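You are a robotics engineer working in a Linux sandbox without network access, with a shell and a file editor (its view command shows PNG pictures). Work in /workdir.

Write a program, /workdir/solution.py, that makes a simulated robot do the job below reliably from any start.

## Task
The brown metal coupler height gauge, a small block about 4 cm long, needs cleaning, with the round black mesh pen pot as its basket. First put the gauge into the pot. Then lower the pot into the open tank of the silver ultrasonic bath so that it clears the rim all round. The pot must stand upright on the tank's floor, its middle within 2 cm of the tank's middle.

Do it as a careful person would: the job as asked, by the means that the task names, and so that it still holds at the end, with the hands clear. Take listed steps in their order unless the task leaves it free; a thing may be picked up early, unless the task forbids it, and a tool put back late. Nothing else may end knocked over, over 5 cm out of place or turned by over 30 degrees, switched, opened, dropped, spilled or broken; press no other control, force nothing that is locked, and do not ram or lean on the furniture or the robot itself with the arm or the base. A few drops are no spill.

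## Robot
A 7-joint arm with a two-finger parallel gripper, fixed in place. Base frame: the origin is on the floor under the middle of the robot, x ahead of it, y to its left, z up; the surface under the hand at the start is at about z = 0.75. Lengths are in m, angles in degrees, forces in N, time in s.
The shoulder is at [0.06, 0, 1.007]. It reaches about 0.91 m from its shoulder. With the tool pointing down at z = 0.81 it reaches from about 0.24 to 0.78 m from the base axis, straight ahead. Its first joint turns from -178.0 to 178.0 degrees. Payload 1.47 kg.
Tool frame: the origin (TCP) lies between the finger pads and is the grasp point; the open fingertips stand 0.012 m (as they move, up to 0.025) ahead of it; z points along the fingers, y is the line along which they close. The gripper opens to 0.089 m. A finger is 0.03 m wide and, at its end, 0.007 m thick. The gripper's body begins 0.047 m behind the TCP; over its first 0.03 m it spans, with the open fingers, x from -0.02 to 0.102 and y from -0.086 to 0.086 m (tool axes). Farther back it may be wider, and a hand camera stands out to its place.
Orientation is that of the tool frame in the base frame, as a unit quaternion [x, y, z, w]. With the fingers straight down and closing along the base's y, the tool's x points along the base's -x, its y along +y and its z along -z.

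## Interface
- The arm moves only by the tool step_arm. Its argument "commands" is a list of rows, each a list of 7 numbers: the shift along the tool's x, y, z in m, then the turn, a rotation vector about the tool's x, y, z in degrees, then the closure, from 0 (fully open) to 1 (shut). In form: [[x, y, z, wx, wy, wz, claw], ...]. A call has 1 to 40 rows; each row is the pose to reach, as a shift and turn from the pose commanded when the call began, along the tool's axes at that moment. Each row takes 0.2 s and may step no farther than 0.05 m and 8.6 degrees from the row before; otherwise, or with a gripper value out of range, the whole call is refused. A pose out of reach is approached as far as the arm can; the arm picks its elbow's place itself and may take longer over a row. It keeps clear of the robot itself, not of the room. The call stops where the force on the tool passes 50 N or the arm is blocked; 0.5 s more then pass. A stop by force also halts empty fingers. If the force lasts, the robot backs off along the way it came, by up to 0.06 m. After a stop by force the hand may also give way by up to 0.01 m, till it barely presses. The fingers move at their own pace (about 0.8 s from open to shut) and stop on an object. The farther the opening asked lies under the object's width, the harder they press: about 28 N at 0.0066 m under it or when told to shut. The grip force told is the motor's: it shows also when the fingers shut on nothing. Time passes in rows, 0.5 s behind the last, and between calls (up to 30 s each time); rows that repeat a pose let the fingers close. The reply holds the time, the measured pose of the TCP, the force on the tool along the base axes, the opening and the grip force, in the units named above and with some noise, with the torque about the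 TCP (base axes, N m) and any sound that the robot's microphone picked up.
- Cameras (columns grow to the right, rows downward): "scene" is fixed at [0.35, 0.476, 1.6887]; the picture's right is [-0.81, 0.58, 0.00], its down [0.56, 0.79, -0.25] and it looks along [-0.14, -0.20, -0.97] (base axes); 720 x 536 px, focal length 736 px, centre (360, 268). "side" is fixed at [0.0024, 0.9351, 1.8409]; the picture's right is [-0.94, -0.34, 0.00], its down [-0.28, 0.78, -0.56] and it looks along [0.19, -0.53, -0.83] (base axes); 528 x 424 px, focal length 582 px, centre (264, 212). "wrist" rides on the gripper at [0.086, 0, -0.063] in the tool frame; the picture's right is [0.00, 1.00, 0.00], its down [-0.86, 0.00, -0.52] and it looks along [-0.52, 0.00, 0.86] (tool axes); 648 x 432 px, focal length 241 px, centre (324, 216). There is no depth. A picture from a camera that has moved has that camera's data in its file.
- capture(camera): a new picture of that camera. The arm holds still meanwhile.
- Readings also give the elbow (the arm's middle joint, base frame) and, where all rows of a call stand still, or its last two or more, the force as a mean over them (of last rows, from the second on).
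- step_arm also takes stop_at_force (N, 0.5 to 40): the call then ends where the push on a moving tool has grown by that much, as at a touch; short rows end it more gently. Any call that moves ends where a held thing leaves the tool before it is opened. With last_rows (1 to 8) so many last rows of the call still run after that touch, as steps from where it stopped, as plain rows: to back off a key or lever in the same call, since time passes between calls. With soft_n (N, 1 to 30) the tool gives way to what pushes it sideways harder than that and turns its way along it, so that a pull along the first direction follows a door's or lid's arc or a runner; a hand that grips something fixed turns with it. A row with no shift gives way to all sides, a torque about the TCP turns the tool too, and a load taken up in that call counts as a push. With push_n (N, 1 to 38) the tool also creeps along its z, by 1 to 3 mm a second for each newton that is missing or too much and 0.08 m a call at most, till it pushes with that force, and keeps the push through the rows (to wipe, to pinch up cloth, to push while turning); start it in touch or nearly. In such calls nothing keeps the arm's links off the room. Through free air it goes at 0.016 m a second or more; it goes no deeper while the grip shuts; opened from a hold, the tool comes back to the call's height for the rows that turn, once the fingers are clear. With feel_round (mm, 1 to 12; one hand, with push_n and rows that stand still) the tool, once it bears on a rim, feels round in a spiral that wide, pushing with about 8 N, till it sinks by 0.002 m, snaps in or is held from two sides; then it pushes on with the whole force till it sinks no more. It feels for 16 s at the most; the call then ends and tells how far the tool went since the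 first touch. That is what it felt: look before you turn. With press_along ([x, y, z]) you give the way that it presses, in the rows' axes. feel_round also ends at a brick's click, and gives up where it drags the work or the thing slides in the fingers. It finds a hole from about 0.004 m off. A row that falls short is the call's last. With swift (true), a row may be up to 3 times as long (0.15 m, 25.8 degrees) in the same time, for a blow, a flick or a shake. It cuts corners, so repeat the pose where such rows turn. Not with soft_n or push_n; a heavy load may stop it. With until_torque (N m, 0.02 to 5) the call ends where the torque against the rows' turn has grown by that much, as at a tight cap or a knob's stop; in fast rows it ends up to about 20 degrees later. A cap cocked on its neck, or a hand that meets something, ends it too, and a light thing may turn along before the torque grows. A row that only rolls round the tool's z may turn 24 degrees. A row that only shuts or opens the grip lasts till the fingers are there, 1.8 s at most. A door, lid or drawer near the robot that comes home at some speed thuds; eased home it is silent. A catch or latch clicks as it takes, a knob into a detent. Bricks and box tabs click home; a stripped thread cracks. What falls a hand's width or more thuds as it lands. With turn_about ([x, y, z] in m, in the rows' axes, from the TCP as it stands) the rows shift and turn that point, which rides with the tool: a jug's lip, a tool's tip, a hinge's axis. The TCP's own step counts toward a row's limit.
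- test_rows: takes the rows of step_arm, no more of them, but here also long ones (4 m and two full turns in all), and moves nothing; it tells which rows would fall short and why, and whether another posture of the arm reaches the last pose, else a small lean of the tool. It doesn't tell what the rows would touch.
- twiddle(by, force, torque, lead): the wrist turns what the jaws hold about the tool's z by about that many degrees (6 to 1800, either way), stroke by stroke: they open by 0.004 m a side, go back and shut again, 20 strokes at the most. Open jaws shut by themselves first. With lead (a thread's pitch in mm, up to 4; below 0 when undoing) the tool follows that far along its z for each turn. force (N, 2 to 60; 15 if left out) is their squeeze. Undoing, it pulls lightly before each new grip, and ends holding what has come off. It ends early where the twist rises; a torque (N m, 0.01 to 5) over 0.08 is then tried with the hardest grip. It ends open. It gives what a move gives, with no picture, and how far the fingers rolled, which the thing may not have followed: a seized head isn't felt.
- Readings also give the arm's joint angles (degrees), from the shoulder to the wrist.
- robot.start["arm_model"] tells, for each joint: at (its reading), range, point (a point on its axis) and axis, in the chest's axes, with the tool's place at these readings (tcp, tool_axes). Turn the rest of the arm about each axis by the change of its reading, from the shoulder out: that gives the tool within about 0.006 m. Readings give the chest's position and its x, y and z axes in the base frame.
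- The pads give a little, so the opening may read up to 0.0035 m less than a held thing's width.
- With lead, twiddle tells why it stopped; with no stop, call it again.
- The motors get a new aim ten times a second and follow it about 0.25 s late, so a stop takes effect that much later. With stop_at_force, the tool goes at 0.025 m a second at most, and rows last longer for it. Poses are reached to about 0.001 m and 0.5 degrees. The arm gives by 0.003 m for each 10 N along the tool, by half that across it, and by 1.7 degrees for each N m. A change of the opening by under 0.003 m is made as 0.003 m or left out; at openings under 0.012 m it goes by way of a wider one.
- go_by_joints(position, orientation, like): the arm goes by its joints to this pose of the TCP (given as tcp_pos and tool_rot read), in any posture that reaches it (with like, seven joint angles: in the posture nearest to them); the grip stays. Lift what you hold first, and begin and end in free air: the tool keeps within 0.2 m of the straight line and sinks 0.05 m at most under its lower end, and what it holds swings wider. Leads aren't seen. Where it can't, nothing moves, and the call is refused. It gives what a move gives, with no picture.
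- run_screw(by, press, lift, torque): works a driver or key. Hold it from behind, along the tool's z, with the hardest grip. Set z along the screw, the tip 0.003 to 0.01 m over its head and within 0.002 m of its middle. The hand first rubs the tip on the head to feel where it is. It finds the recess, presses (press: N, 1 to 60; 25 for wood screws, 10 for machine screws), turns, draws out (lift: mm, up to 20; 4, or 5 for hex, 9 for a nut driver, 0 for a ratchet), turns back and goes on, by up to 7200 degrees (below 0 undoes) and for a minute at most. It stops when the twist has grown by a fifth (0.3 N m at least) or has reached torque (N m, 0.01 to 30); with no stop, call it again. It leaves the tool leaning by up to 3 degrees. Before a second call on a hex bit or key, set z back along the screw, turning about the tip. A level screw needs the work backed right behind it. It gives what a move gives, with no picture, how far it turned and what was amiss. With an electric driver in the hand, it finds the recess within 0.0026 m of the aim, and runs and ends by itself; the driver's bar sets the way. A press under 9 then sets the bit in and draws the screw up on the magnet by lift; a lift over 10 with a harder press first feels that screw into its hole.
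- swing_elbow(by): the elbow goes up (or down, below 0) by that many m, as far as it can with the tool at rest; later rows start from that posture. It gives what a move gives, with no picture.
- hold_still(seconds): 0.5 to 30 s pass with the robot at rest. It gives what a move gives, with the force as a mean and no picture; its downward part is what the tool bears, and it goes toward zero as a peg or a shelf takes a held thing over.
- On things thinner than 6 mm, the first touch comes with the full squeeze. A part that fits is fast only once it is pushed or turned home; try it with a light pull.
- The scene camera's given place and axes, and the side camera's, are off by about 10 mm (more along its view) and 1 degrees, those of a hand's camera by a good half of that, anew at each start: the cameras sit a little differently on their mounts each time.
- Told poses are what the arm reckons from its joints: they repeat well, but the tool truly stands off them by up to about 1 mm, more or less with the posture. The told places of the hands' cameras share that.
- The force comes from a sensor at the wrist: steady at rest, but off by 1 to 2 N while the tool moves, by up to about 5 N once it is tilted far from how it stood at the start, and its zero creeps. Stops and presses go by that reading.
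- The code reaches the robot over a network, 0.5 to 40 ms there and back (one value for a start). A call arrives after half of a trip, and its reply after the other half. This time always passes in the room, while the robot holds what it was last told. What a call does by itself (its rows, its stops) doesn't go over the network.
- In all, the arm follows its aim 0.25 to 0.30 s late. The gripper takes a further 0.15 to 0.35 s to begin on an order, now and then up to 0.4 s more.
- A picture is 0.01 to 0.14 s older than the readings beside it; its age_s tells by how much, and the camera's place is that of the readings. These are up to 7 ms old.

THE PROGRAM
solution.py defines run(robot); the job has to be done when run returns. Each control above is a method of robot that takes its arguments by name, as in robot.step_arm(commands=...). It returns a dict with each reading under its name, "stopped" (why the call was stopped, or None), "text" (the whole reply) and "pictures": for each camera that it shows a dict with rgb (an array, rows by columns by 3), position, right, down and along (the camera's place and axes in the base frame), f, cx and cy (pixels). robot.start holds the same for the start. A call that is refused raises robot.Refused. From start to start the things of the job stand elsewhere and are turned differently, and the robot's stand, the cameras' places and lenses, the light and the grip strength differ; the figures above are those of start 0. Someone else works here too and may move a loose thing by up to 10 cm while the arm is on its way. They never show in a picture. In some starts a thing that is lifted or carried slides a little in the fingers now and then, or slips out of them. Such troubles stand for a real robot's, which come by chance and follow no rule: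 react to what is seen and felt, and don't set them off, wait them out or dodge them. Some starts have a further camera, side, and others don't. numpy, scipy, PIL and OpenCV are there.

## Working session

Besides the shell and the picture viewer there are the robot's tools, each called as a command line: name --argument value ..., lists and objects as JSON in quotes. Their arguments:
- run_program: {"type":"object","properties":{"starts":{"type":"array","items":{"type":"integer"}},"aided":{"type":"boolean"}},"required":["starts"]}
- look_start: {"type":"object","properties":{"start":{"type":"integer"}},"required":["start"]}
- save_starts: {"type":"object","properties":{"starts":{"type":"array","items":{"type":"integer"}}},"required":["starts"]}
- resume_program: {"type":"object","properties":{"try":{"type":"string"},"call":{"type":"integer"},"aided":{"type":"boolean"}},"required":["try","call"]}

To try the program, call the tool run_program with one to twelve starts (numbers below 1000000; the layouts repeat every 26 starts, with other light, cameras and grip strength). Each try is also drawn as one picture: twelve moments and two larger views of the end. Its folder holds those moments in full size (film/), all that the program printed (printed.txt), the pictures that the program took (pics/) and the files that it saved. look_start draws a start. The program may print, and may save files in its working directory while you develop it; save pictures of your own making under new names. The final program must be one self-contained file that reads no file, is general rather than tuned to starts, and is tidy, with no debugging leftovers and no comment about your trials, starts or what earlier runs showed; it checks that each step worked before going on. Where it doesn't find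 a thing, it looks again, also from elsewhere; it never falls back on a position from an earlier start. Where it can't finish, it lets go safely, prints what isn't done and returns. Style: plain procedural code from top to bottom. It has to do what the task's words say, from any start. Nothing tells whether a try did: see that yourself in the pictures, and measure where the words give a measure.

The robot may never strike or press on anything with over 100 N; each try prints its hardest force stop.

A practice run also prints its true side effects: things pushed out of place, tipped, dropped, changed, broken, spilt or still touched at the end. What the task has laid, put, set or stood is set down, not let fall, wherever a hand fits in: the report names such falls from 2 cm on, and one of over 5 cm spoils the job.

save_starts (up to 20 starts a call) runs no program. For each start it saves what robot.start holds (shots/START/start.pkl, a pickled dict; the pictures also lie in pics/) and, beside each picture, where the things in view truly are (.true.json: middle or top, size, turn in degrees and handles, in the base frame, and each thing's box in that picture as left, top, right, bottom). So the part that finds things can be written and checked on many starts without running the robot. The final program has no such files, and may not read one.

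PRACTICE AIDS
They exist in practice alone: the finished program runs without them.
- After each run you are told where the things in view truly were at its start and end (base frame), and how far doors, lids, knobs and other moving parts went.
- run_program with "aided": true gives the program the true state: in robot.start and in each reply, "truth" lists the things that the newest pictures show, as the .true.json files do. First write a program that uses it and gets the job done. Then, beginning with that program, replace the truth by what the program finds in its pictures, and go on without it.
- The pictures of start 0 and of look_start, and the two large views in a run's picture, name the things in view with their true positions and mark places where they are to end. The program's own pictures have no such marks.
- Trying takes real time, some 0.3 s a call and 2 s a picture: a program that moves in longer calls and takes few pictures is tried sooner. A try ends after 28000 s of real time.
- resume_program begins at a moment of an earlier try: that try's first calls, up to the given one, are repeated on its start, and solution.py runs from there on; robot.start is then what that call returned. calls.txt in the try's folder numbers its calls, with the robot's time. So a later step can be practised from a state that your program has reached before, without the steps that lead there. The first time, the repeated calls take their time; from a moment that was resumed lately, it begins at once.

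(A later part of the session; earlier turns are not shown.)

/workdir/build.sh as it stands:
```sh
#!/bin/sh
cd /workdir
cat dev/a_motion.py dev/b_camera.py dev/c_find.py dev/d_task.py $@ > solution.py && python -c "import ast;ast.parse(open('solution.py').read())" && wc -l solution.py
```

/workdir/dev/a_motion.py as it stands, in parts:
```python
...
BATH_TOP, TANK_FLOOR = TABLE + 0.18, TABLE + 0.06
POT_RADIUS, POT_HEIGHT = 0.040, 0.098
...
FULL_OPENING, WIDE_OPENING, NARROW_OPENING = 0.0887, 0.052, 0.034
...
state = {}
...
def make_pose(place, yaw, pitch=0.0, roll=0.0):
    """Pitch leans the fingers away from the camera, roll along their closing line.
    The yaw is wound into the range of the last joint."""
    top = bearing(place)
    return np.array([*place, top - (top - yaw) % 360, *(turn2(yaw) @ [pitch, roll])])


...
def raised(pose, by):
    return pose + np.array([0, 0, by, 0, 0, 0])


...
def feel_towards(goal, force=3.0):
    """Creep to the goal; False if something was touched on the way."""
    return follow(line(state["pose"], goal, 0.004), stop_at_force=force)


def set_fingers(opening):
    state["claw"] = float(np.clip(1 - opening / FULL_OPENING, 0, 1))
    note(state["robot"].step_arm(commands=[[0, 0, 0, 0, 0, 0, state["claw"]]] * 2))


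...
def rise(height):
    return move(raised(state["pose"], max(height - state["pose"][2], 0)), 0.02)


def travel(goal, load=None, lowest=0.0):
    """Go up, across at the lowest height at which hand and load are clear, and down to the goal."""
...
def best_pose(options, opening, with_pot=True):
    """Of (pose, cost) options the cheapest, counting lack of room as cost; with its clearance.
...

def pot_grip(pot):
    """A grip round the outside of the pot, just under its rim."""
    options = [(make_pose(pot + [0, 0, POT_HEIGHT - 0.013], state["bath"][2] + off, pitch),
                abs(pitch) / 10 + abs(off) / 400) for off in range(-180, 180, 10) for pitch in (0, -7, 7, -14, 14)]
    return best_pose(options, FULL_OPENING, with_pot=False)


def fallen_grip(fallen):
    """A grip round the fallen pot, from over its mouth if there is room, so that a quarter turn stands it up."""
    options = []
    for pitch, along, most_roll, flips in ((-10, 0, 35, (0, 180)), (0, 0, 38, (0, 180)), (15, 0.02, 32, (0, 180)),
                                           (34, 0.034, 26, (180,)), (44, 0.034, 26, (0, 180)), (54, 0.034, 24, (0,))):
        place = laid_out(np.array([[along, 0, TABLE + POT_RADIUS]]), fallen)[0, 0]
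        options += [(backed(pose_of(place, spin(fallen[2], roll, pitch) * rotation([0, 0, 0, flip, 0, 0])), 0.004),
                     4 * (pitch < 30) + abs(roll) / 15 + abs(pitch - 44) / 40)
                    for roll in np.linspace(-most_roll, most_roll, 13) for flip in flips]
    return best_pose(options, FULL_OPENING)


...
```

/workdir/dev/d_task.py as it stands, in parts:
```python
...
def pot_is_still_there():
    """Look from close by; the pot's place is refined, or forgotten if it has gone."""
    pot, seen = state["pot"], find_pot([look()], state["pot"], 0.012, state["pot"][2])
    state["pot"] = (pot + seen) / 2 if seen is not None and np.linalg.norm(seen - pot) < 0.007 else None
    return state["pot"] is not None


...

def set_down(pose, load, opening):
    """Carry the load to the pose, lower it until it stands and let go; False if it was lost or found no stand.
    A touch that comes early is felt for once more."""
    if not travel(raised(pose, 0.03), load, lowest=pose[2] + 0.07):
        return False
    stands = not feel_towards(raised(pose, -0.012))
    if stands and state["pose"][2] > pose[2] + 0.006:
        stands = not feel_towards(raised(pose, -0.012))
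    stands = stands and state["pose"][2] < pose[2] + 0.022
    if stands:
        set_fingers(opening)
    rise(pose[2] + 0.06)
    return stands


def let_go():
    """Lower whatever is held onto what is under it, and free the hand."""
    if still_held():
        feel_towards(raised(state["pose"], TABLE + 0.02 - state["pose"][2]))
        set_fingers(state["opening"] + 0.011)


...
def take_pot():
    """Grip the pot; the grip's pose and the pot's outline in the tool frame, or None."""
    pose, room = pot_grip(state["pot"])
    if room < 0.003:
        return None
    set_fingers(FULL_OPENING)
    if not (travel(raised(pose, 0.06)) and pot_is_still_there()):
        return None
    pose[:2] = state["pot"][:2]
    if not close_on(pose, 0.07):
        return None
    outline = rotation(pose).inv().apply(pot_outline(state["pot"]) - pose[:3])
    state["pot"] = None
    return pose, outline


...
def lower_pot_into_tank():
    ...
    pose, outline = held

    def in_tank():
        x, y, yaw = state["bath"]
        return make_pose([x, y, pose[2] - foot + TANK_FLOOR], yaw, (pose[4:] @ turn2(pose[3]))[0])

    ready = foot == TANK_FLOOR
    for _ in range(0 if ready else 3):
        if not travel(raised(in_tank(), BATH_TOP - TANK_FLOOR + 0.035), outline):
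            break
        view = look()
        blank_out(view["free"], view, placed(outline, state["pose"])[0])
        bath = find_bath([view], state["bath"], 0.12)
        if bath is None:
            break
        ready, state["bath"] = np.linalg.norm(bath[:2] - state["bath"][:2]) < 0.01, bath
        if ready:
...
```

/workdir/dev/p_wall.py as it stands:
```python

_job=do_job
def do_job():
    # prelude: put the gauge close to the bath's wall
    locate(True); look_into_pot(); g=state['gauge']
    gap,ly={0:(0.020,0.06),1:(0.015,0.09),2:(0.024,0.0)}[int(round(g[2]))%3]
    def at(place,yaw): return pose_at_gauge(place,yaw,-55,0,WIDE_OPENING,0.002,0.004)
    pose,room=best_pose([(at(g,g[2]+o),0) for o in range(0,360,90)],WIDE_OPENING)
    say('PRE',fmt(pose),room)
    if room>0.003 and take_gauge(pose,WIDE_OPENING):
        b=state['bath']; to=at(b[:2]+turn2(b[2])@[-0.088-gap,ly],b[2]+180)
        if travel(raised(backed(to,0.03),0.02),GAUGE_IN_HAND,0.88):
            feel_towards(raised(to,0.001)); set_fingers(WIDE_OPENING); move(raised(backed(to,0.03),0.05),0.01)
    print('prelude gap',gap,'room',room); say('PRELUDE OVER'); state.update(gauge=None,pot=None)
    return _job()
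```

View /workdir/m.png

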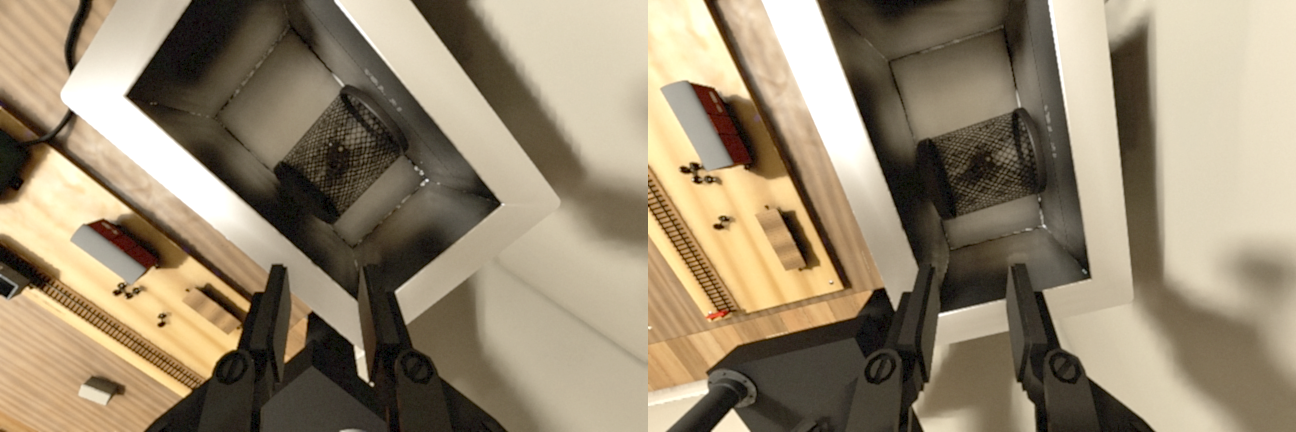

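```bash
cd /workdir && python - <<'E'
p='dev/a_motion.py'; s=open(p).read()
old=s[s.index('def pot_grip'):s.index('def fallen_grip')]
new='''def pot_grip(pot):
    """A grip round the outside of the pot, under its rim, that needs little turning on the way to the tank."""
    yaw = state["bath"][2]
    poses = [make_pose(pot + [0, 0, POT_HEIGHT - 0.021], yaw + off, pitch)
             for off in range(-180, 180, 10) for pitch in (0, -7, 7, -14, 14)]
    options = [(pose, np.linalg.norm(pose[4:]) / 10 + abs(pose[3] - yaw) / 200) for pose in poses]
    return best_pose(options, FULL_OPENING, with_pot=False)


'''
s=s.replace(old,new)
open(p,'w').write(s)
p='dev/d_task.py'; s=open(p).read()
old=s[s.index('def set_down'):s.index('def let_go')]
new='''def set_down(pose, load, opening):
    """Carry the load to the pose, lower it until it stands and let go; False if it was lost or found no stand.
    It may have slid down in the fingers, so an early touch counts if it is felt a second time."""
    if not travel(raised(pose, 0.04), load, lowest=pose[2] + 0.07):
        return False
    stands = not feel_towards(raised(pose, -0.012))
    if stands and state["pose"][2] > pose[2] + 0.006:
        stands = not feel_towards(raised(pose, -0.012))
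    stands = stands and state["opening"] > 0.004
    if stands:
        set_fingers(opening)
    rise(pose[2] + 0.07)
    return stands


'''
s=s.replace(old,new.replace('''    stands = stands and state["opening"] > 0.004
''',''))
s=s.replace("BATH_TOP - TANK_FLOOR + 0.035","BATH_TOP - TANK_FLOOR + 0.042")
s=s.replace("if not (travel(raised(pose, 0.06)) and pot_is_still_there()):","if not (travel(raised(pose, 0.068)) and pot_is_still_there()):")
open(p,'w').write(s)
E
sed -i 's/range(0,360,90)/range(0,360,10)/; s/room>0.003/room>-0.007/' dev/p_wall.py; ./build.sh dev/trace.py dev/p_wall.py
```

```text
1043 solution.py
```

run_program --starts '[14,51,29]' --aided true

```text
start 14: the program ran to its end; ended at 267 s after 124 calls; force stops 0; side effects: none; picture: runs/026_start14/film.png
truly, at the start (base frame, m): brown height gauge middle [0.265, 0.559, 0.756], turned 114.0 degrees; pen pot middle [0.253, 0.376, 0.799], turned -168.0 degrees; bath top [0.447, 0.465, 0.81], turned -90.0 degrees; track rubber middle [-0.13, 0.46, 0.76], turned -75.0 degrees; wheelset middle [0.084, 0.465, 0.768], turned -59.0 degrees; wheelset middle [0.086, 0.542, 0.768], turned -86.0 degrees; wheelset middle [0.094, 0.524, 0.768], turned -102.0 degrees; open wagon middle [0.01, 0.68, 0.785], turned -90.0 degrees; flat wagon middle [0.16, 0.42, 0.772], turned -90.0 degrees; goods van middle [0.16, 0.57, 0.787], turned -90.0 degrees; direction slider middle [0.101, 0.76, 0.815], slid to 0.018 (shut 0.0, open 0.018)
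truly, at the end (base frame, m): brown height gauge middle [0.449, 0.467, 0.82], turned 132.0 degrees; pen pot middle [0.447, 0.465, 0.859], turned -165.0 degrees; bath top [0.447, 0.465, 0.81], turned -90.0 degrees; ultrasonic bath middle [0.447, 0.465, 0.84], turned -90.0 degrees; ultrasonic bath timer knob middle [0.351, 0.431, 0.782], turned to 0.0 degrees (shut 0.0, open 270.0); ultrasonic bath power button middle [0.357, 0.37, 0.776], slid to -0.0 (shut 0.0, open 0.002); ultrasonic bath plug middle [0.627, 0.59, 0.86], turned -90.0 degrees; wash bottle middle [0.479, 0.655, 0.855], turned 180.0 degrees; ultrasonic bath cord middle [0.589, 0.584, 0.774]; flat wagon middle [0.16, 0.42, 0.772], turned -90.0 degrees; goods van middle [0.16, 0.57, 0.787], turned -90.0 degrees; throttle cord middle [0.425, 0.741, 0.761]
truly, parts that move: direction slider slides from 0 (shut) to 18 (open) mm: 18 at the start, 18 to 18 on the way, 18 at the end; ultrasonic bath timer knob turns from 0 (shut) to 270 (open) degrees: 0 at the start, 0 to 0 on the way, 0 at the end; ultrasonic bath power button slides from 0 (shut) to 2 (open) mm: -0 at the start, -0 to -0 on the way, -0 at the end; label printer power button slides from 0 (shut) to 2 (open) mm: -0 at the start, -0 to -0 on the way, -0 at the end; throttle power key slides from 0 (shut) to 2 (open) mm: -0 at the start, -0 to -0 on the way, -0 at the end; goods van axle turns from 0 (shut) to 360 (open) degrees: -4.1 at the start, -4.1 to -4.1 on the way, -4.1 at the end; goods van axle turns from 0 (shut) to 360 (open) degrees: -4 at the start, -4 to -4 on the way, -4 at the end; flat wagon axle turns from 0 (shut) to 360 (open) degrees: -0 at the start, -0 to -0 on the way, -0 at the end
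prelude gap 0.015 room -0.000749997675418855
slip at [0.253, 0.375, 0.906, 0.115, 0.0, 0.0] ['lower_pot_into_tank']
Done: the gauge is in the pot, and the pot stands in the middle of the tank.

start 51: the program ran to its end; ended at 238 s after 108 calls; force stops 0; side effects: none; picture: runs/026_start51/film.png
truly, at the start (base frame, m): brown height gauge middle [0.333, 0.58, 0.756], turned -155.0 degrees; pen pot middle [0.304, 0.367, 0.799], turned -163.0 degrees; bath top [0.497, 0.465, 0.81], turned -90.0 degrees; ultrasonic bath power button middle [0.407, 0.37, 0.776], slid to -0.0 (shut 0.0, open 0.002); ultrasonic bath timer knob middle [0.401, 0.431, 0.782], turned to 0.0 degrees (shut 0.0, open 270.0); ultrasonic bath middle [0.497, 0.465, 0.84], turned -90.0 degrees; flat wagon middle [0.21, 0.42, 0.772], turned -90.0 degrees
truly, at the end (base frame, m): brown height gauge middle [0.496, 0.446, 0.829], turned -72.0 degrees; pen pot middle [0.496, 0.465, 0.859], turned -160.0 degrees; bath top [0.497, 0.465, 0.81], turned -90.0 degrees; ultrasonic bath middle [0.497, 0.465, 0.84], turned -90.0 degrees; ultrasonic bath timer knob middle [0.401, 0.431, 0.782], turned to 0.0 degrees (shut 0.0, open 270.0); ultrasonic bath power button middle [0.407, 0.37, 0.776], slid to -0.0 (shut 0.0, open 0.002); ultrasonic bath plug middle [0.677, 0.59, 0.86], turned -90.0 degrees; wash bottle middle [0.529, 0.655, 0.855], turned 180.0 degrees; ultrasonic bath cord middle [0.639, 0.584, 0.774]; throttle plug middle [0.677, 0.7, 0.86], turned -90.0 degrees; flat wagon middle [0.21, 0.42, 0.772], turned -90.0 degrees; goods van middle [0.21, 0.57, 0.787], turned -90.0 degrees; throttle cord middle [0.475, 0.741, 0.761]
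truly, parts that move: ultrasonic bath power button slides from 0 (shut) to 2 (open) mm: -0 at the start, -0 to -0 on the way, -0 at the end; ultrasonic bath timer knob turns from 0 (shut) to 270 (open) degrees: 0 at the start, 0 to 0 on the way, 0 at the end; throttle power key slides from 0 (shut) to 2 (open) mm: -0 at the start, -0 to -0 on the way, -0 at the end; direction slider slides from 0 (shut) to 18 (open) mm: 18 at the start, 18 to 18 on the way, 18 at the end; label printer power button slides from 0 (shut) to 2 (open) mm: -0 at the start, -0 to -0 on the way, -0 at the end; speed knob turns from 0 (shut) to 270 (open) degrees: 0 at the start, 0 to 0 on the way, 0 at the end
prelude gap 0.024 room 0.0032508893746000522
Done: the gauge is in the pot, and the pot stands in the middle of the tank.

start 29: the program ran to its end; ended at 777 s after 378 calls; force stops 0; side effects: none; picture: runs/026_start29/film.png
truly, at the start (base frame, m): brown height gauge middle [0.318, 0.625, 0.756], turned -78.0 degrees; pen pot middle [0.319, 0.437, 0.799], turned -141.0 degrees; bath top [0.497, 0.515, 0.81], turned -90.0 degrees; flat wagon middle [0.21, 0.47, 0.772], turned -90.0 degrees; ultrasonic bath power button middle [0.407, 0.421, 0.776], slid to -0.0 (shut 0.0, open 0.002)
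truly, at the end (base frame, m): brown height gauge middle [0.265, 0.526, 0.756], turned -116.0 degrees; pen pot middle [0.319, 0.437, 0.799], turned -140.0 degrees; bath top [0.497, 0.515, 0.81], turned -90.0 degrees; flat wagon middle [0.21, 0.47, 0.772], turned -90.0 degrees; wheelset middle [0.134, 0.515, 0.768], turned -59.0 degrees; wheelset middle [0.144, 0.574, 0.768], turned -102.0 degrees; wheelset middle [0.136, 0.592, 0.768], turned -86.0 degrees; goods van middle [0.21, 0.62, 0.787], turned -90.0 degrees; track rubber middle [-0.08, 0.51, 0.76], turned -75.0 degrees; open wagon middle [0.06, 0.73, 0.785], turned -90.0 degrees; ultrasonic bath timer knob middle [0.401, 0.481, 0.782], turned to 0.0 degrees (shut 0.0, open 270.0); ultrasonic bath power button middle [0.407, 0.421, 0.776], slid to -0.0 (shut 0.0, open 0.002); direction slider middle [0.151, 0.81, 0.815], slid to 0.018 (shut 0.0, open 0.018)
truly, parts that move: ultrasonic bath power button slides from 0 (shut) to 2 (open) mm: -0 at the start, -0 to -0 on the way, -0 at the end; ultrasonic bath timer knob turns from 0 (shut) to 270 (open) degrees: 0 at the start, 0 to 0 on the way, 0 at the end; throttle power key slides from 0 (shut) to 2 (open) mm: -0 at the start, -0 to -0 on the way, -0 at the end; direction slider slides from 0 (shut) to 18 (open) mm: 18 at the start, 18 to 18 on the way, 18 at the end; label printer power button slides from 0 (shut) to 2 (open) mm: -0 at the start, -0 to -0 on the way, -0 at the end; open wagon axle turns from 0 (shut) to 360 (open) degrees: -0 at the start, -0 to -0 on the way, -0 at the end; speed knob turns from 0 (shut) to 270 (open) degrees: 0 at the start, 0 to 0 on the way, 0 at the end
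slip at [0.31, 0.613, 0.88, -117.208, 24.881, 49.096] ['travel']
prelude gap 0.015 room -0.0009907049320246192
slip at [0.32, 0.437, 0.893, -120.155, -0.015, 0.256] ['put_gauge_in_pot']
slip at [0.344, 0.554, 0.869, 33.64, 4.913, 3.162] ['put_gauge_in_pot']
slip at [0.297, 0.578, 0.893, -138.526, -0.081, 0.214] ['put_gauge_in_pot']
Not done: the gauge is not in the pot in the tank; the gauge was not found.
```

```bash
cd /workdir; ls; cat build.sh; wc -l dev/*.py; cat dev/a_motion.py dev/b_camera.py
```

```text
build.sh
cat.py
dev
handview.py
m.png
m1.png
m2.png
m3.png
maps.py
mont.py
pics
runs
shots
solution.py
start0
tab.py
#!/bin/sh
cd /workdir
cat dev/a_motion.py dev/b_camera.py dev/c_find.py dev/d_task.py $@ > solution.py && python -c "import ast;ast.parse(open('solution.py').read())" && wc -l solution.py
  376 dev/a_motion.py
  100 dev/b_camera.py
   30 dev/base.py
  230 dev/c_find.py
   77 dev/collect.py
  284 dev/d_task.py
   17 dev/e1.py
   37 dev/e2.py
   36 dev/e3.py
   13 dev/e4.py
   33 dev/e5.py
    9 dev/e6.py
    5 dev/full.py
   26 dev/lib.py
   15 dev/logs.py
   15 dev/p_wall.py
   12 dev/simplan.py
   14 dev/simplan2.py
   19 dev/t1.py
   13 dev/t10.py
   15 dev/t11.py
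   16 dev/t12.py
   21 dev/t13.py
   18 dev/t14.py
   19 dev/t2.py
   12 dev/t3.py
   14 dev/t4.py
   16 dev/t5.py
    5 dev/t6.py
   48 dev/t7.py
   15 dev/t8.py
   11 dev/t9.py
   15 dev/t_b.py
   11 dev/t_b2.py
   48 dev/t_f.py
   21 dev/t_f2.py
   19 dev/t_g.py
    9 dev/t_h.py
   17 dev/t_h2.py
   14 dev/t_h3.py
    3 dev/t_k.py
   14 dev/t_m.py
   16 dev/t_m2.py
   12 dev/t_m3.py
   18 dev/t_mv.py
   16 dev/t_p.py
    3 dev/t_q.py
   13 dev/t_s.py
   11 dev/t_s2.py
    6 dev/t_v.py
   38 dev/trace.py
 1875 total
"""Put the height gauge into the mesh pot, then stand the pot in the tank of the ultrasonic bath.

A pose is an array [x, y, z, yaw, lean_x, lean_y]: the TCP, the hand's turn about the vertical
(0: fingers closing along y, camera on the -x side) and how far the fingers point towards +x and +y.
The bath is (x, y, yaw), its own x running across the tank, away from its front panel; the gauge is
(x, y, yaw), the pot (x, y, height of its foot) and a fallen pot (x, y, the way its mouth points).
All of them are found with the hand's camera.
"""
from contextlib import suppress

import cv2
import numpy as np
from scipy.optimize import least_squares
from scipy.spatial.transform import Rotation

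TABLE = 0.75
BATH_HALF, TANK_HALF = np.array([0.088, 0.135]), np.array([0.060, 0.107])
BATH_TOP, TANK_FLOOR = TABLE + 0.18, TABLE + 0.06
POT_RADIUS, POT_HEIGHT = 0.040, 0.098
SHOULDER, STRETCH = np.array([0.06, 0.0, 1.007]), 0.640
FULL_OPENING, WIDE_OPENING, NARROW_OPENING = 0.0887, 0.052, 0.034
LENS = np.array([[0.086, 0.0, -0.063]])
GAUGE_IN_HAND = np.array([[x, y, 0.032] for x in (-0.022, 0.0, 0.022) for y in (-0.02, 0.0, 0.02)])
SAFE_HEIGHT = TABLE + 0.32
CELL = 0.002

# The bench lies ahead and to the left of the robot. A survey pose is its offset from the bench's
# middle, its height, the hand's turn from the arm's bearing and its pitch.
BENCH = np.array([0.33, 0.52])
SURVEY = [(-0.07, -0.10, 1.10, 64, 0), (-0.03, -0.06, 1.10, 27, -10), (0.04, -0.10, 1.12, 54, -18),
          (-0.04, 0.04, 1.09, 138, -15), (-0.01, -0.06, 1.12, 170, -10), (-0.06, -0.08, 1.10, 234, 0)]
SURVEY_SHIFTS = [(0.0, 0.0), (0.0, 0.07), (0.0, -0.12), (-0.14, 0.03)]
ROUNDS = 30

state = {}


# ---------------------------------------------------------------- geometry

def turn2(yaw):
    c, s = np.cos(np.radians(yaw)), np.sin(np.radians(yaw))
    return np.array([[c, -s], [s, c]])


def rotation(pose):
    """The tool's orientation for one pose or an array of poses."""
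    yaw, lean_x, lean_y = np.radians(np.asarray(pose)[..., 3:]).T
    zero = np.zeros_like(yaw)
    return (Rotation.from_rotvec(np.stack([lean_y, -lean_x, zero], -1))
            * Rotation.from_rotvec(np.stack([zero, zero, yaw], -1)) * Rotation.from_quat([0, 1, 0, 0]))


def bearing(place):
    return np.degrees(np.arctan2(place[1] - SHOULDER[1], place[0] - SHOULDER[0]))


def spin(yaw, roll=0, pitch=0):
    return Rotation.from_euler("ZXY", [yaw, roll, pitch], degrees=True)


def make_pose(place, yaw, pitch=0.0, roll=0.0):
    """Pitch leans the fingers away from the camera, roll along their closing line.
    The yaw is wound into the range of the last joint."""
    top = bearing(place)
    return np.array([*place, top - (top - yaw) % 360, *(turn2(yaw) @ [pitch, roll])])


def pose_of(place, turn):
    """The pose for a place and an orientation of the tool."""
    axis = turn.apply([0, 0, 1])
    lean = turn2(np.degrees(np.arctan2(axis[1], axis[0])))[:, 0] * np.degrees(np.arccos(np.clip(-axis[2], -1, 1)))
    yaw = -np.degrees((rotation([*place, 0, *lean]).inv() * turn).as_rotvec()[2])
    return np.array([*make_pose(place, yaw)[:4], *lean])


def raised(pose, by):
    return pose + np.array([0, 0, by, 0, 0, 0])


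def backed(pose, by):
    return pose - np.pad(rotation(pose).apply([0, 0, by]), (0, 3))


def in_reach(pose):
    axis = rotation(pose).apply([0, 0, 1])
    wrist = pose[:3] - 0.247 * axis - SHOULDER
    along = wrist @ axis
    return np.hypot(np.linalg.norm(wrist - along * axis) - 0.076, along) <= STRETCH


def wrist_is_free(pose):
    return 20 <= bearing(pose) - pose[3] <= 340


def leaned_into_reach(pose):
    """The pose, with the fingers pointed outwards as far as it takes to reach it."""
    pose = np.array(pose, float)
    for _ in range(60):
        if in_reach(pose):
            break
        pose[4:] += turn2(bearing(pose)) @ [0.5, 0]
    return pose


def link_angle(opening):
    return np.arccos((opening / 2 - 0.009) / 0.055)


def tip_ahead(opening):
    return 0.055 * np.sin(link_angle(opening)) - 0.030


def hand_boxes(opening):
    """The hand as boxes (x0, x1, y0, y1, z0, z1) in the tool frame; the camera's three come last."""
    half, tip = opening / 2, tip_ahead(opening)
    angle = link_angle(opening) - np.radians(27.5)
    knuckle_y, knuckle_z = 0.035 + 0.055 * np.cos(angle), 0.055 * np.sin(angle) - 0.091
    finger = [(-0.016, 0.016, half, half + 0.007, tip - 0.010, tip),
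              (-0.016, 0.016, half, half + 0.014, tip - 0.040, tip - 0.010),
              (-0.015, 0.015, half, half + 0.024, tip - 0.072, tip - 0.040),
              (-0.008, 0.008, half + 0.02, half + 0.036, tip - 0.072, tip - 0.050),
              (-0.008, 0.008, 0.045, knuckle_y, knuckle_z - 0.020, knuckle_z + 0.010)]
    return (finger + [(a, b, -d, -c, e, f) for a, b, c, d, e, f in finger]
            + [(-0.028, 0.028, -0.052, 0.052, -0.080, -0.047), (-0.037, 0.037, -0.050, 0.050, -0.180, -0.080),
               (-0.056, -0.030, -0.018, 0.018, -0.123, -0.083),
               (0.035, 0.080, -0.006, 0.006, -0.125, -0.085), (0.074, 0.101, -0.015, 0.015, -0.098, -0.064),
               (0.101, 0.110, -0.015, 0.015, -0.092, -0.076)])


def box_points(box, spacing):
    """Points on the edges of a box."""
    axes = [np.linspace(a, b, 2 + int((b - a) / spacing)) for a, b in zip(box[::2], box[1::2])]
    grid = np.stack(np.meshgrid(*axes, indexing="ij"), -1).reshape(-1, 3)
    on_face = np.isclose(grid, box[::2]) | np.isclose(grid, box[1::2])
    return grid[on_face.sum(1) >= 2]


def circle(radius, z, count):
    angle = np.arange(count) * 2 * np.pi / count
    return np.stack([radius * np.cos(angle), radius * np.sin(angle), np.full(count, z)], -1)


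def hand_points(opening):
    wrist = circle(0.115, -0.21, 24)
    return np.vstack([box_points(box, 0.012) for box in hand_boxes(opening)] + [wrist])


def placed(points, poses):
    """Tool-frame points in the base frame, for each of the poses."""
    poses = np.atleast_2d(poses)
    return points @ rotation(poses).as_matrix().transpose(0, 2, 1) + poses[:, None, :3]


def outside_rectangle(local, half):
    over = np.abs(local) - half
    return np.linalg.norm(np.maximum(over, 0), axis=-1) + np.minimum(over.max(-1), 0)


def outside_prism(beside, above):
    return np.hypot(np.maximum(beside, 0), np.maximum(above, 0)) + np.minimum(np.maximum(beside, above), 0)


def in_bath_frame(xy):
    return (np.asarray(xy) - state["bath"][:2]) @ turn2(state["bath"][2])


def clearance(points, with_pot=True):
    """The least distance from each set of points to the bath, its controls, the wall behind it, bottle and pot."""
    xy, z, bath = points[..., :2], points[..., 2], state["bath"]
    local = in_bath_frame(xy)
    casing = np.maximum(outside_rectangle(local, BATH_HALF), -outside_rectangle(local, TANK_HALF))
    gap = np.minimum(outside_prism(casing, z - BATH_TOP), bath[0] + 0.17 - xy[..., 0])
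    posts = [(bath[:2] + turn2(bath[2]) @ [-0.094, -0.034], 0.014, TABLE + 0.045),
             (bath[:2] + turn2(bath[2]) @ [-0.086, -0.095], 0.008, TABLE + 0.035)]
    if state["bottle"] is not None:
        posts += [(state["bottle"], 0.042, TABLE + 0.15), (state["bottle"], 0.030, TABLE + 0.215)]
    if with_pot and state["pot"] is not None:
        posts.append((state["pot"][:2], POT_RADIUS, state["pot"][2] + POT_HEIGHT))
    for middle, radius, top in posts:
        gap = np.minimum(gap, outside_prism(np.linalg.norm(xy - middle, axis=-1) - radius, z - top))
    return gap.min(-1)


# ---------------------------------------------------------------- moving

def note(reading):
    """Keep the newest readings, and the pose that they tell."""
    pose = pose_of(reading["tcp_pos"], Rotation.from_quat(reading["tool_rot"]))
    by_joint = bearing(pose) - 180 - reading["joint angles"][6]
    pose[3] = by_joint + (pose[3] - by_joint + 180) % 360 - 180
    state.update(pose=pose, joints=reading["joint angles"], opening=reading["gripper_width"], stopped=reading["stopped"])


def between(start, goal, step, turn):
    """Poses from after the start up to the goal, at most this step and turn apart."""
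    change = np.abs(goal - start)
    count = int(max(np.linalg.norm(change[:3]) / step, (change[3] + np.linalg.norm(change[4:])) / turn)) + 1
    return list(np.linspace(start, goal, count + 1)[1:])


def line(start, goal, step):
    return [leaned_into_reach(pose) for pose in between(start, goal, step, 6)]


def follow(poses, **options):
    """Go through the poses; False if a touch, a lost load or the end of the arm's reach cut the move short."""
    poses = np.vstack([between(a, b, 0.045, 7.5) for a, b in zip([state["pose"]] + poses, poses)])
    for first in range(0, len(poses), 24):
        part = poses[first:first + 24]
        back = rotation(state["pose"]).inv()
        rows = np.column_stack([back.apply(part[:, :3] - state["pose"][:3]),
                                np.degrees((back * rotation(part)).as_rotvec()), np.full(len(part), state["claw"])])
        note(state["robot"].step_arm(commands=np.vstack([rows, rows[-1]]).tolist(), **options))
        if state["stopped"] or len(between(state["pose"], part[-1], 0.006, 4)) > 1:
            return False
    return True


def move(goal, step=0.03):
    return follow(line(state["pose"], goal, step))


def feel_towards(goal, force=3.0):
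    """Creep to the goal; False if something was touched on the way."""
    return follow(line(state["pose"], goal, 0.004), stop_at_force=force)


def set_fingers(opening):
    state["claw"] = float(np.clip(1 - opening / FULL_OPENING, 0, 1))
    note(state["robot"].step_arm(commands=[[0, 0, 0, 0, 0, 0, state["claw"]]] * 2))


def grip(least):
    """Take hold of a thing at least this wide and ease the squeeze; False if there is none."""
    set_fingers(0)
    width = state["opening"]
    if width >= least:
        set_fingers(width - 0.004)
    return width >= least


def straighten_arm():
    """Bring the elbow back over the line from the shoulder to the hand, from which it strays in long turns."""
    pose, joints = state["pose"], state["joints"]
    if abs(joints[2]) + abs(joints[4]) > 40:
        like = [bearing(pose), -20, 0, 110, 0, 80, bearing(pose) - 180 - pose[3]]
        with suppress(state["robot"].Refused):
            note(state["robot"].go_by_joints(position=pose[:3].tolist(), orientation=rotation(pose).as_quat().tolist(),
                                             like=np.array(like).tolist()))


def rise(height):
    return move(raised(state["pose"], max(height - state["pose"][2], 0)), 0.02)


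def travel(goal, load=None, lowest=0.0):
    """Go up, across at the lowest height at which hand and load are clear, and down to the goal."""
    start, points, step = state["pose"], hand_points(state["opening"]), 0.035
    if load is not None:
        points, step = np.vstack([points, load]), 0.018
    height = max(start[2], goal[2], lowest)
    while True:
        up, over = raised(start, height - start[2]), raised(goal, height - goal[2])
        room = clearance(placed(points, line(up, up, step) + line(up, over, 0.012)))
        if height > SAFE_HEIGHT or room.min() >= np.clip(min(room[0], room[-1]) - 0.002, 0.004, 0.02):
            corners = [start, up, up, over, over, goal]
            return follow([pose for a, b in zip(corners, corners[1:]) for pose in line(a, b, step)])
        height += 0.01


# ---------------------------------------------------------------- choosing poses

def bare_radius(points):
    """How far the table is bare round each of the points; below zero where it is not."""
    places, radius = state["bare map"]
    return sample(radius + 0.1, (points[..., 1::-1] - places[0, 0, 1::-1]) / CELL) - 0.1


def best_pose(options, opening, with_pot=True):
    """Of (pose, cost) options the cheapest, counting lack of room as cost; with its clearance.
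    Except over bare table, all but the fingers stays above the height of the small things on the bench."""
    options = [(pose, cost) for pose, cost in options if wrist_is_free(pose) and in_reach(pose)]
    if not options:
        return None, -1.0
    poses, costs = np.array([pose for pose, _ in options]), np.array([cost for _, cost in options], float)
    points = placed(hand_points(opening), poses)
    beside = np.maximum(0.06 - np.linalg.norm(points[..., :2] - poses[:, None, :2], axis=-1), bare_radius(points))
    over_clutter = outside_prism(beside, points[..., 2] - TABLE - 0.058).min(-1)
    room = np.minimum(clearance(points, with_pot), over_clutter + 0.022)
    costs += 300 * np.maximum(-over_clutter, 0)
    for failed in state["failed poses"]:
        alike = np.abs((poses[:, 3] - failed[3] + 180) % 360 - 180) < 25
        costs += 4 * alike * (np.linalg.norm(poses[:, :3] - failed[:3], axis=1) < 0.03)
    costs += (150 * np.maximum(0.016 - room, 0) + 1500 * np.maximum(0.009 - room, 0)
              + np.abs(poses[:, 3] - state["pose"][3]) / 400)
    best = np.argmin(costs)
    return poses[best], room[best]


def pose_at_gauge(gauge, yaw, pitch, roll, opening, height, past=0.014):
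    """The pose that puts the pads beside the gauge, with their lowest corner at that height.
    The farther past it the tips of pitched fingers go, the more of the pads bears on it."""
    pose = make_pose([gauge[0], gauge[1], 0], yaw, pitch, roll)
    turn = rotation(pose)
    tips = turn.apply([0, 0, tip_ahead(opening)])
    dip = 0.016 * np.sin(np.radians(abs(pitch))) + 0.008 * np.sin(np.radians(abs(roll)))
    pose[:2] += turn2(yaw) @ [past * np.sin(np.radians(pitch)), 0] - tips[:2]
    pose[2] = TABLE + height + dip - tips[2]
    return pose


def narrow_grip(gauge):
    """A grip across the gauge's column, above its foot: the hand then fits deep into the pot."""
    options = [(pose_at_gauge(gauge, gauge[2] + flip + off, pitch, roll, NARROW_OPENING, 0.005),
                abs(off) / 10 + abs(pitch) / 12 + abs(roll) / 6)
               for flip in (0, 180) for off in (0, -8, 8, -16, 16)
               for pitch in (0, -6, 6, -12, 12, -18, 18) for roll in (0, -5, 5, -10, 10)]
    return best_pose(options, NARROW_OPENING)


def fetching_grip(gauge):
    """A grip from any side, to take the gauge out of a corner."""
    slants = [(pitch, 0.014) for pitch in range(-30, 31, 5)] + [(-50, 0.011), (-55, 0.006), (-58, 0.001)]
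    options = [(pose_at_gauge(gauge, gauge[2] + off, pitch, 0, WIDE_OPENING, 0.002, past),
                abs(np.sin(np.radians(2 * off))) / 2 + abs(pitch) / 20)
               for off in range(0, 360, 6) for pitch, past in slants]
    return best_pose(options, WIDE_OPENING)


def pot_grip(pot):
    """A grip round the outside of the pot, under its rim, that needs little turning on the way to the tank."""
    yaw = state["bath"][2]
    poses = [make_pose(pot + [0, 0, POT_HEIGHT - 0.021], yaw + off, pitch)
             for off in range(-180, 180, 10) for pitch in (0, -7, 7, -14, 14)]
    options = [(pose, np.linalg.norm(pose[4:]) / 10 + abs(pose[3] - yaw) / 200) for pose in poses]
    return best_pose(options, FULL_OPENING, with_pot=False)


def fallen_grip(fallen):
    """A grip round the fallen pot, from over its mouth if there is room, so that a quarter turn stands it up."""
    options = []
    for pitch, along, most_roll, flips in ((-10, 0, 35, (0, 180)), (0, 0, 38, (0, 180)), (15, 0.02, 32, (0, 180)),
                                           (34, 0.034, 26, (180,)), (44, 0.034, 26, (0, 180)), (54, 0.034, 24, (0,))):
        place = laid_out(np.array([[along, 0, TABLE + POT_RADIUS]]), fallen)[0, 0]
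        options += [(backed(pose_of(place, spin(fallen[2], roll, pitch) * rotation([0, 0, 0, flip, 0, 0])), 0.004),
                     4 * (pitch < 30) + abs(roll) / 15 + abs(pitch - 44) / 40)
                    for roll in np.linspace(-most_roll, most_roll, 13) for flip in flips]
    return best_pose(options, FULL_OPENING)


def release_pose(pot, opening):
    """As deep in the pot as the fingers go with this opening."""
    options = [(make_pose(pot + [0, 0, 0.065 + opening / 2], yaw, pitch), abs(pitch) / 5)
               for yaw in range(0, 360, 10) for pitch in (0, -8, 8)]
    return best_pose(options, opening, with_pot=False)


def viewing_pose(eye):
    """A pose that puts the camera at this place, looking down."""
    poses = [make_pose(eye, yaw, pitch) for yaw in range(0, 360, 15) for pitch in (-15, -25)]
    poses = [pose + np.pad(eye - placed(LENS, pose)[0, 0], (0, 3)) for pose in poses]
    return best_pose([(pose, np.linalg.norm(pose[4:]) / 50) for pose in poses], state["opening"])


def free_spot(grips, radius, away_from):
    """Of grips on a thing at the origin, one shifted to bare table with room round it; or None."""
    spots = state["bare map"][0][::6, ::6].reshape(-1, 3) * [1, 1, 0]
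    spots = spots[bare_radius(spots) >= radius]
    room = clearance(spots[:, None] + [0, 0, TABLE + 0.06])
    if away_from is not None:
        room = np.minimum(room, np.linalg.norm(spots[:, :2] - away_from[:2], axis=1) - 0.02)
    costs = (100 * np.maximum(0.11 - room, 0) + 5 * np.linalg.norm(spots[:, :2] - state["pose"][:2], axis=1)
             - 50 * bare_radius(spots))
    options = [(pose_of(grip[:3] + spots[k], rotation(grip)), costs[k]) for k in costs.argsort()[:80] for grip in grips]
    pose, room = best_pose(options, state["opening"] + 0.01)
    return pose if room >= 0.008 else None


# ---------------------------------------------------------------- the hand's camera

def camera(view, mount=None):
    """The camera's place and axes, corrected for how it truly sits on its mount."""
    mount = state["mount"] if mount is None else mount
    return view["place"] + mount[:3] @ view["axes"], Rotation.from_rotvec(mount[3:]).as_matrix() @ view["axes"]


def project(view, points, mount=None):
    place, axes = camera(view, mount)
    local = (np.asarray(points) - place) @ axes.T
    return view["f"] * local[..., :2] / np.maximum(local[..., 2:], 0.004) + view["centre"]


def rays(view, pixels, mount=None):
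    local = np.column_stack([(pixels - view["centre"]) / view["f"], np.ones(len(pixels))])
    return local / np.linalg.norm(local, axis=1, keepdims=True) @ camera(view, mount)[1]


def sample(image, pixels):
    """The image's values at these pixels, zero outside it."""
    flat = np.clip(pixels.reshape(-1, 2), -9, 9999).astype(np.float32)
    grid = np.resize(flat, (len(flat) // 1024 + 1, 1024, 2))
    values = cv2.remap(image, grid, None, cv2.INTER_LINEAR)
    return values.reshape(-1, *image.shape[2:])[:len(flat)].reshape(pixels.shape[:-1] + image.shape[2:])


def blank_out(mask, view, points):
    outline = cv2.convexHull(np.clip(project(view, points), -9999, 9999).astype(np.float32))
    cv2.fillConvexPoly(mask, np.round(outline).astype(np.int32), 0)


def make_view(picture):
    """A picture with its camera, its tones (lightness, warmth) and a mask of what the hand leaves free."""
    rgb = np.asarray(picture["rgb"], np.float32)
    logs = np.log(cv2.GaussianBlur(rgb, (0, 0), 0.7) + 15)
    view = dict(rgb=rgb, tones=np.dstack([logs.mean(2), 1.5 * (logs[..., 0] - logs[..., 2])]),
                place=np.array(picture["position"]), f=picture["f"],
                axes=np.array([picture[name] for name in ("right", "down", "along")]),
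                centre=np.array([picture["cx"], picture["cy"]]) - 0.5)
    free = np.ones(rgb.shape[:2], np.float32)
    for box in hand_boxes(state["opening"])[:-3]:
        blank_out(free, view, placed(box_points(box, 1), state["pose"])[0])
    view["free"] = cv2.erode(free, np.ones((17, 17)))
    return view


def look():
    return make_view(state["robot"].capture(camera="wrist")["pictures"]["wrist"])


def meeting_height(view_a, pixels_a, view_b, pixels_b):
    """The height at which the rays to matched spots pass nearest to one another."""
    ray_a, ray_b = rays(view_a, pixels_a), rays(view_b, pixels_b)
    normal = np.cross(ray_b, np.cross(ray_a, ray_b))
    reach = normal @ (view_b["place"] - view_a["place"]) / ((normal * ray_a).sum(1) + 1e-12)
    return view_a["place"][2] + reach * ray_a[:, 2]


def matched_pixels(views):
    """For each pair of views, the pixels that show the same spots."""
    sift, found = cv2.SIFT_create(1500, contrastThreshold=0.015), []
    for view in views:
        grey = cv2.normalize(np.log(view["rgb"].mean(2) + 12), None, 0, 255, cv2.NORM_MINMAX, cv2.CV_8U)
        spots, looks = sift.detectAndCompute(grey, view["free"].astype(np.uint8))
        found.append((np.array([spot.pt for spot in spots]) - 0.25, looks))
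    pairs = []
    for a in range(len(views)):
        for b in range(a):
            best = [(m.queryIdx, m.trainIdx) for m, n in cv2.BFMatcher().knnMatch(found[a][1], found[b][1], k=2)
                    if m.distance < 0.75 * n.distance]
            if best:
                first, second = np.array(best).T
                pair = views[a], found[a][0][first], views[b], found[b][0][second]
                good = (np.abs(ray_misses([pair], np.zeros(6))) < 20) & (np.abs(meeting_height(*pair) - TABLE) < 0.1)
                pairs.append((pair[0], pair[1][good], pair[2], pair[3][good]))
    return pairs


def ray_misses(pairs, mount):
    """By how many pixels the two rays to each matched spot miss one another."""
    misses = []
    for view_a, pixels_a, view_b, pixels_b in pairs:
        ray_a, ray_b = rays(view_a, pixels_a, mount), rays(view_b, pixels_b, mount)
        base = camera(view_b, mount)[0] - camera(view_a, mount)[0]
        across_a, across_b = np.cross(base, ray_a), np.cross(base, ray_b)
        misses.append(view_a["f"] * (across_a * ray_b).sum(1) / np.sqrt((across_a ** 2 + across_b ** 2).sum(1)))
    return np.concatenate(misses)


def calibrate(views):
    """Find the camera's seat on its mount at which the views agree best."""
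    pairs, spread = matched_pixels(views), np.array([0.006] * 3 + [0.012] * 3)
    mount = np.zeros(6)
    for scale in (3.0, 1.0, 0.4):
        mount = least_squares(lambda m: np.concatenate([ray_misses(pairs, m), 0.2 * m / spread]), mount,
                              loss="cauchy", f_scale=scale, x_scale=spread).x
    state["mount"] = mount
```

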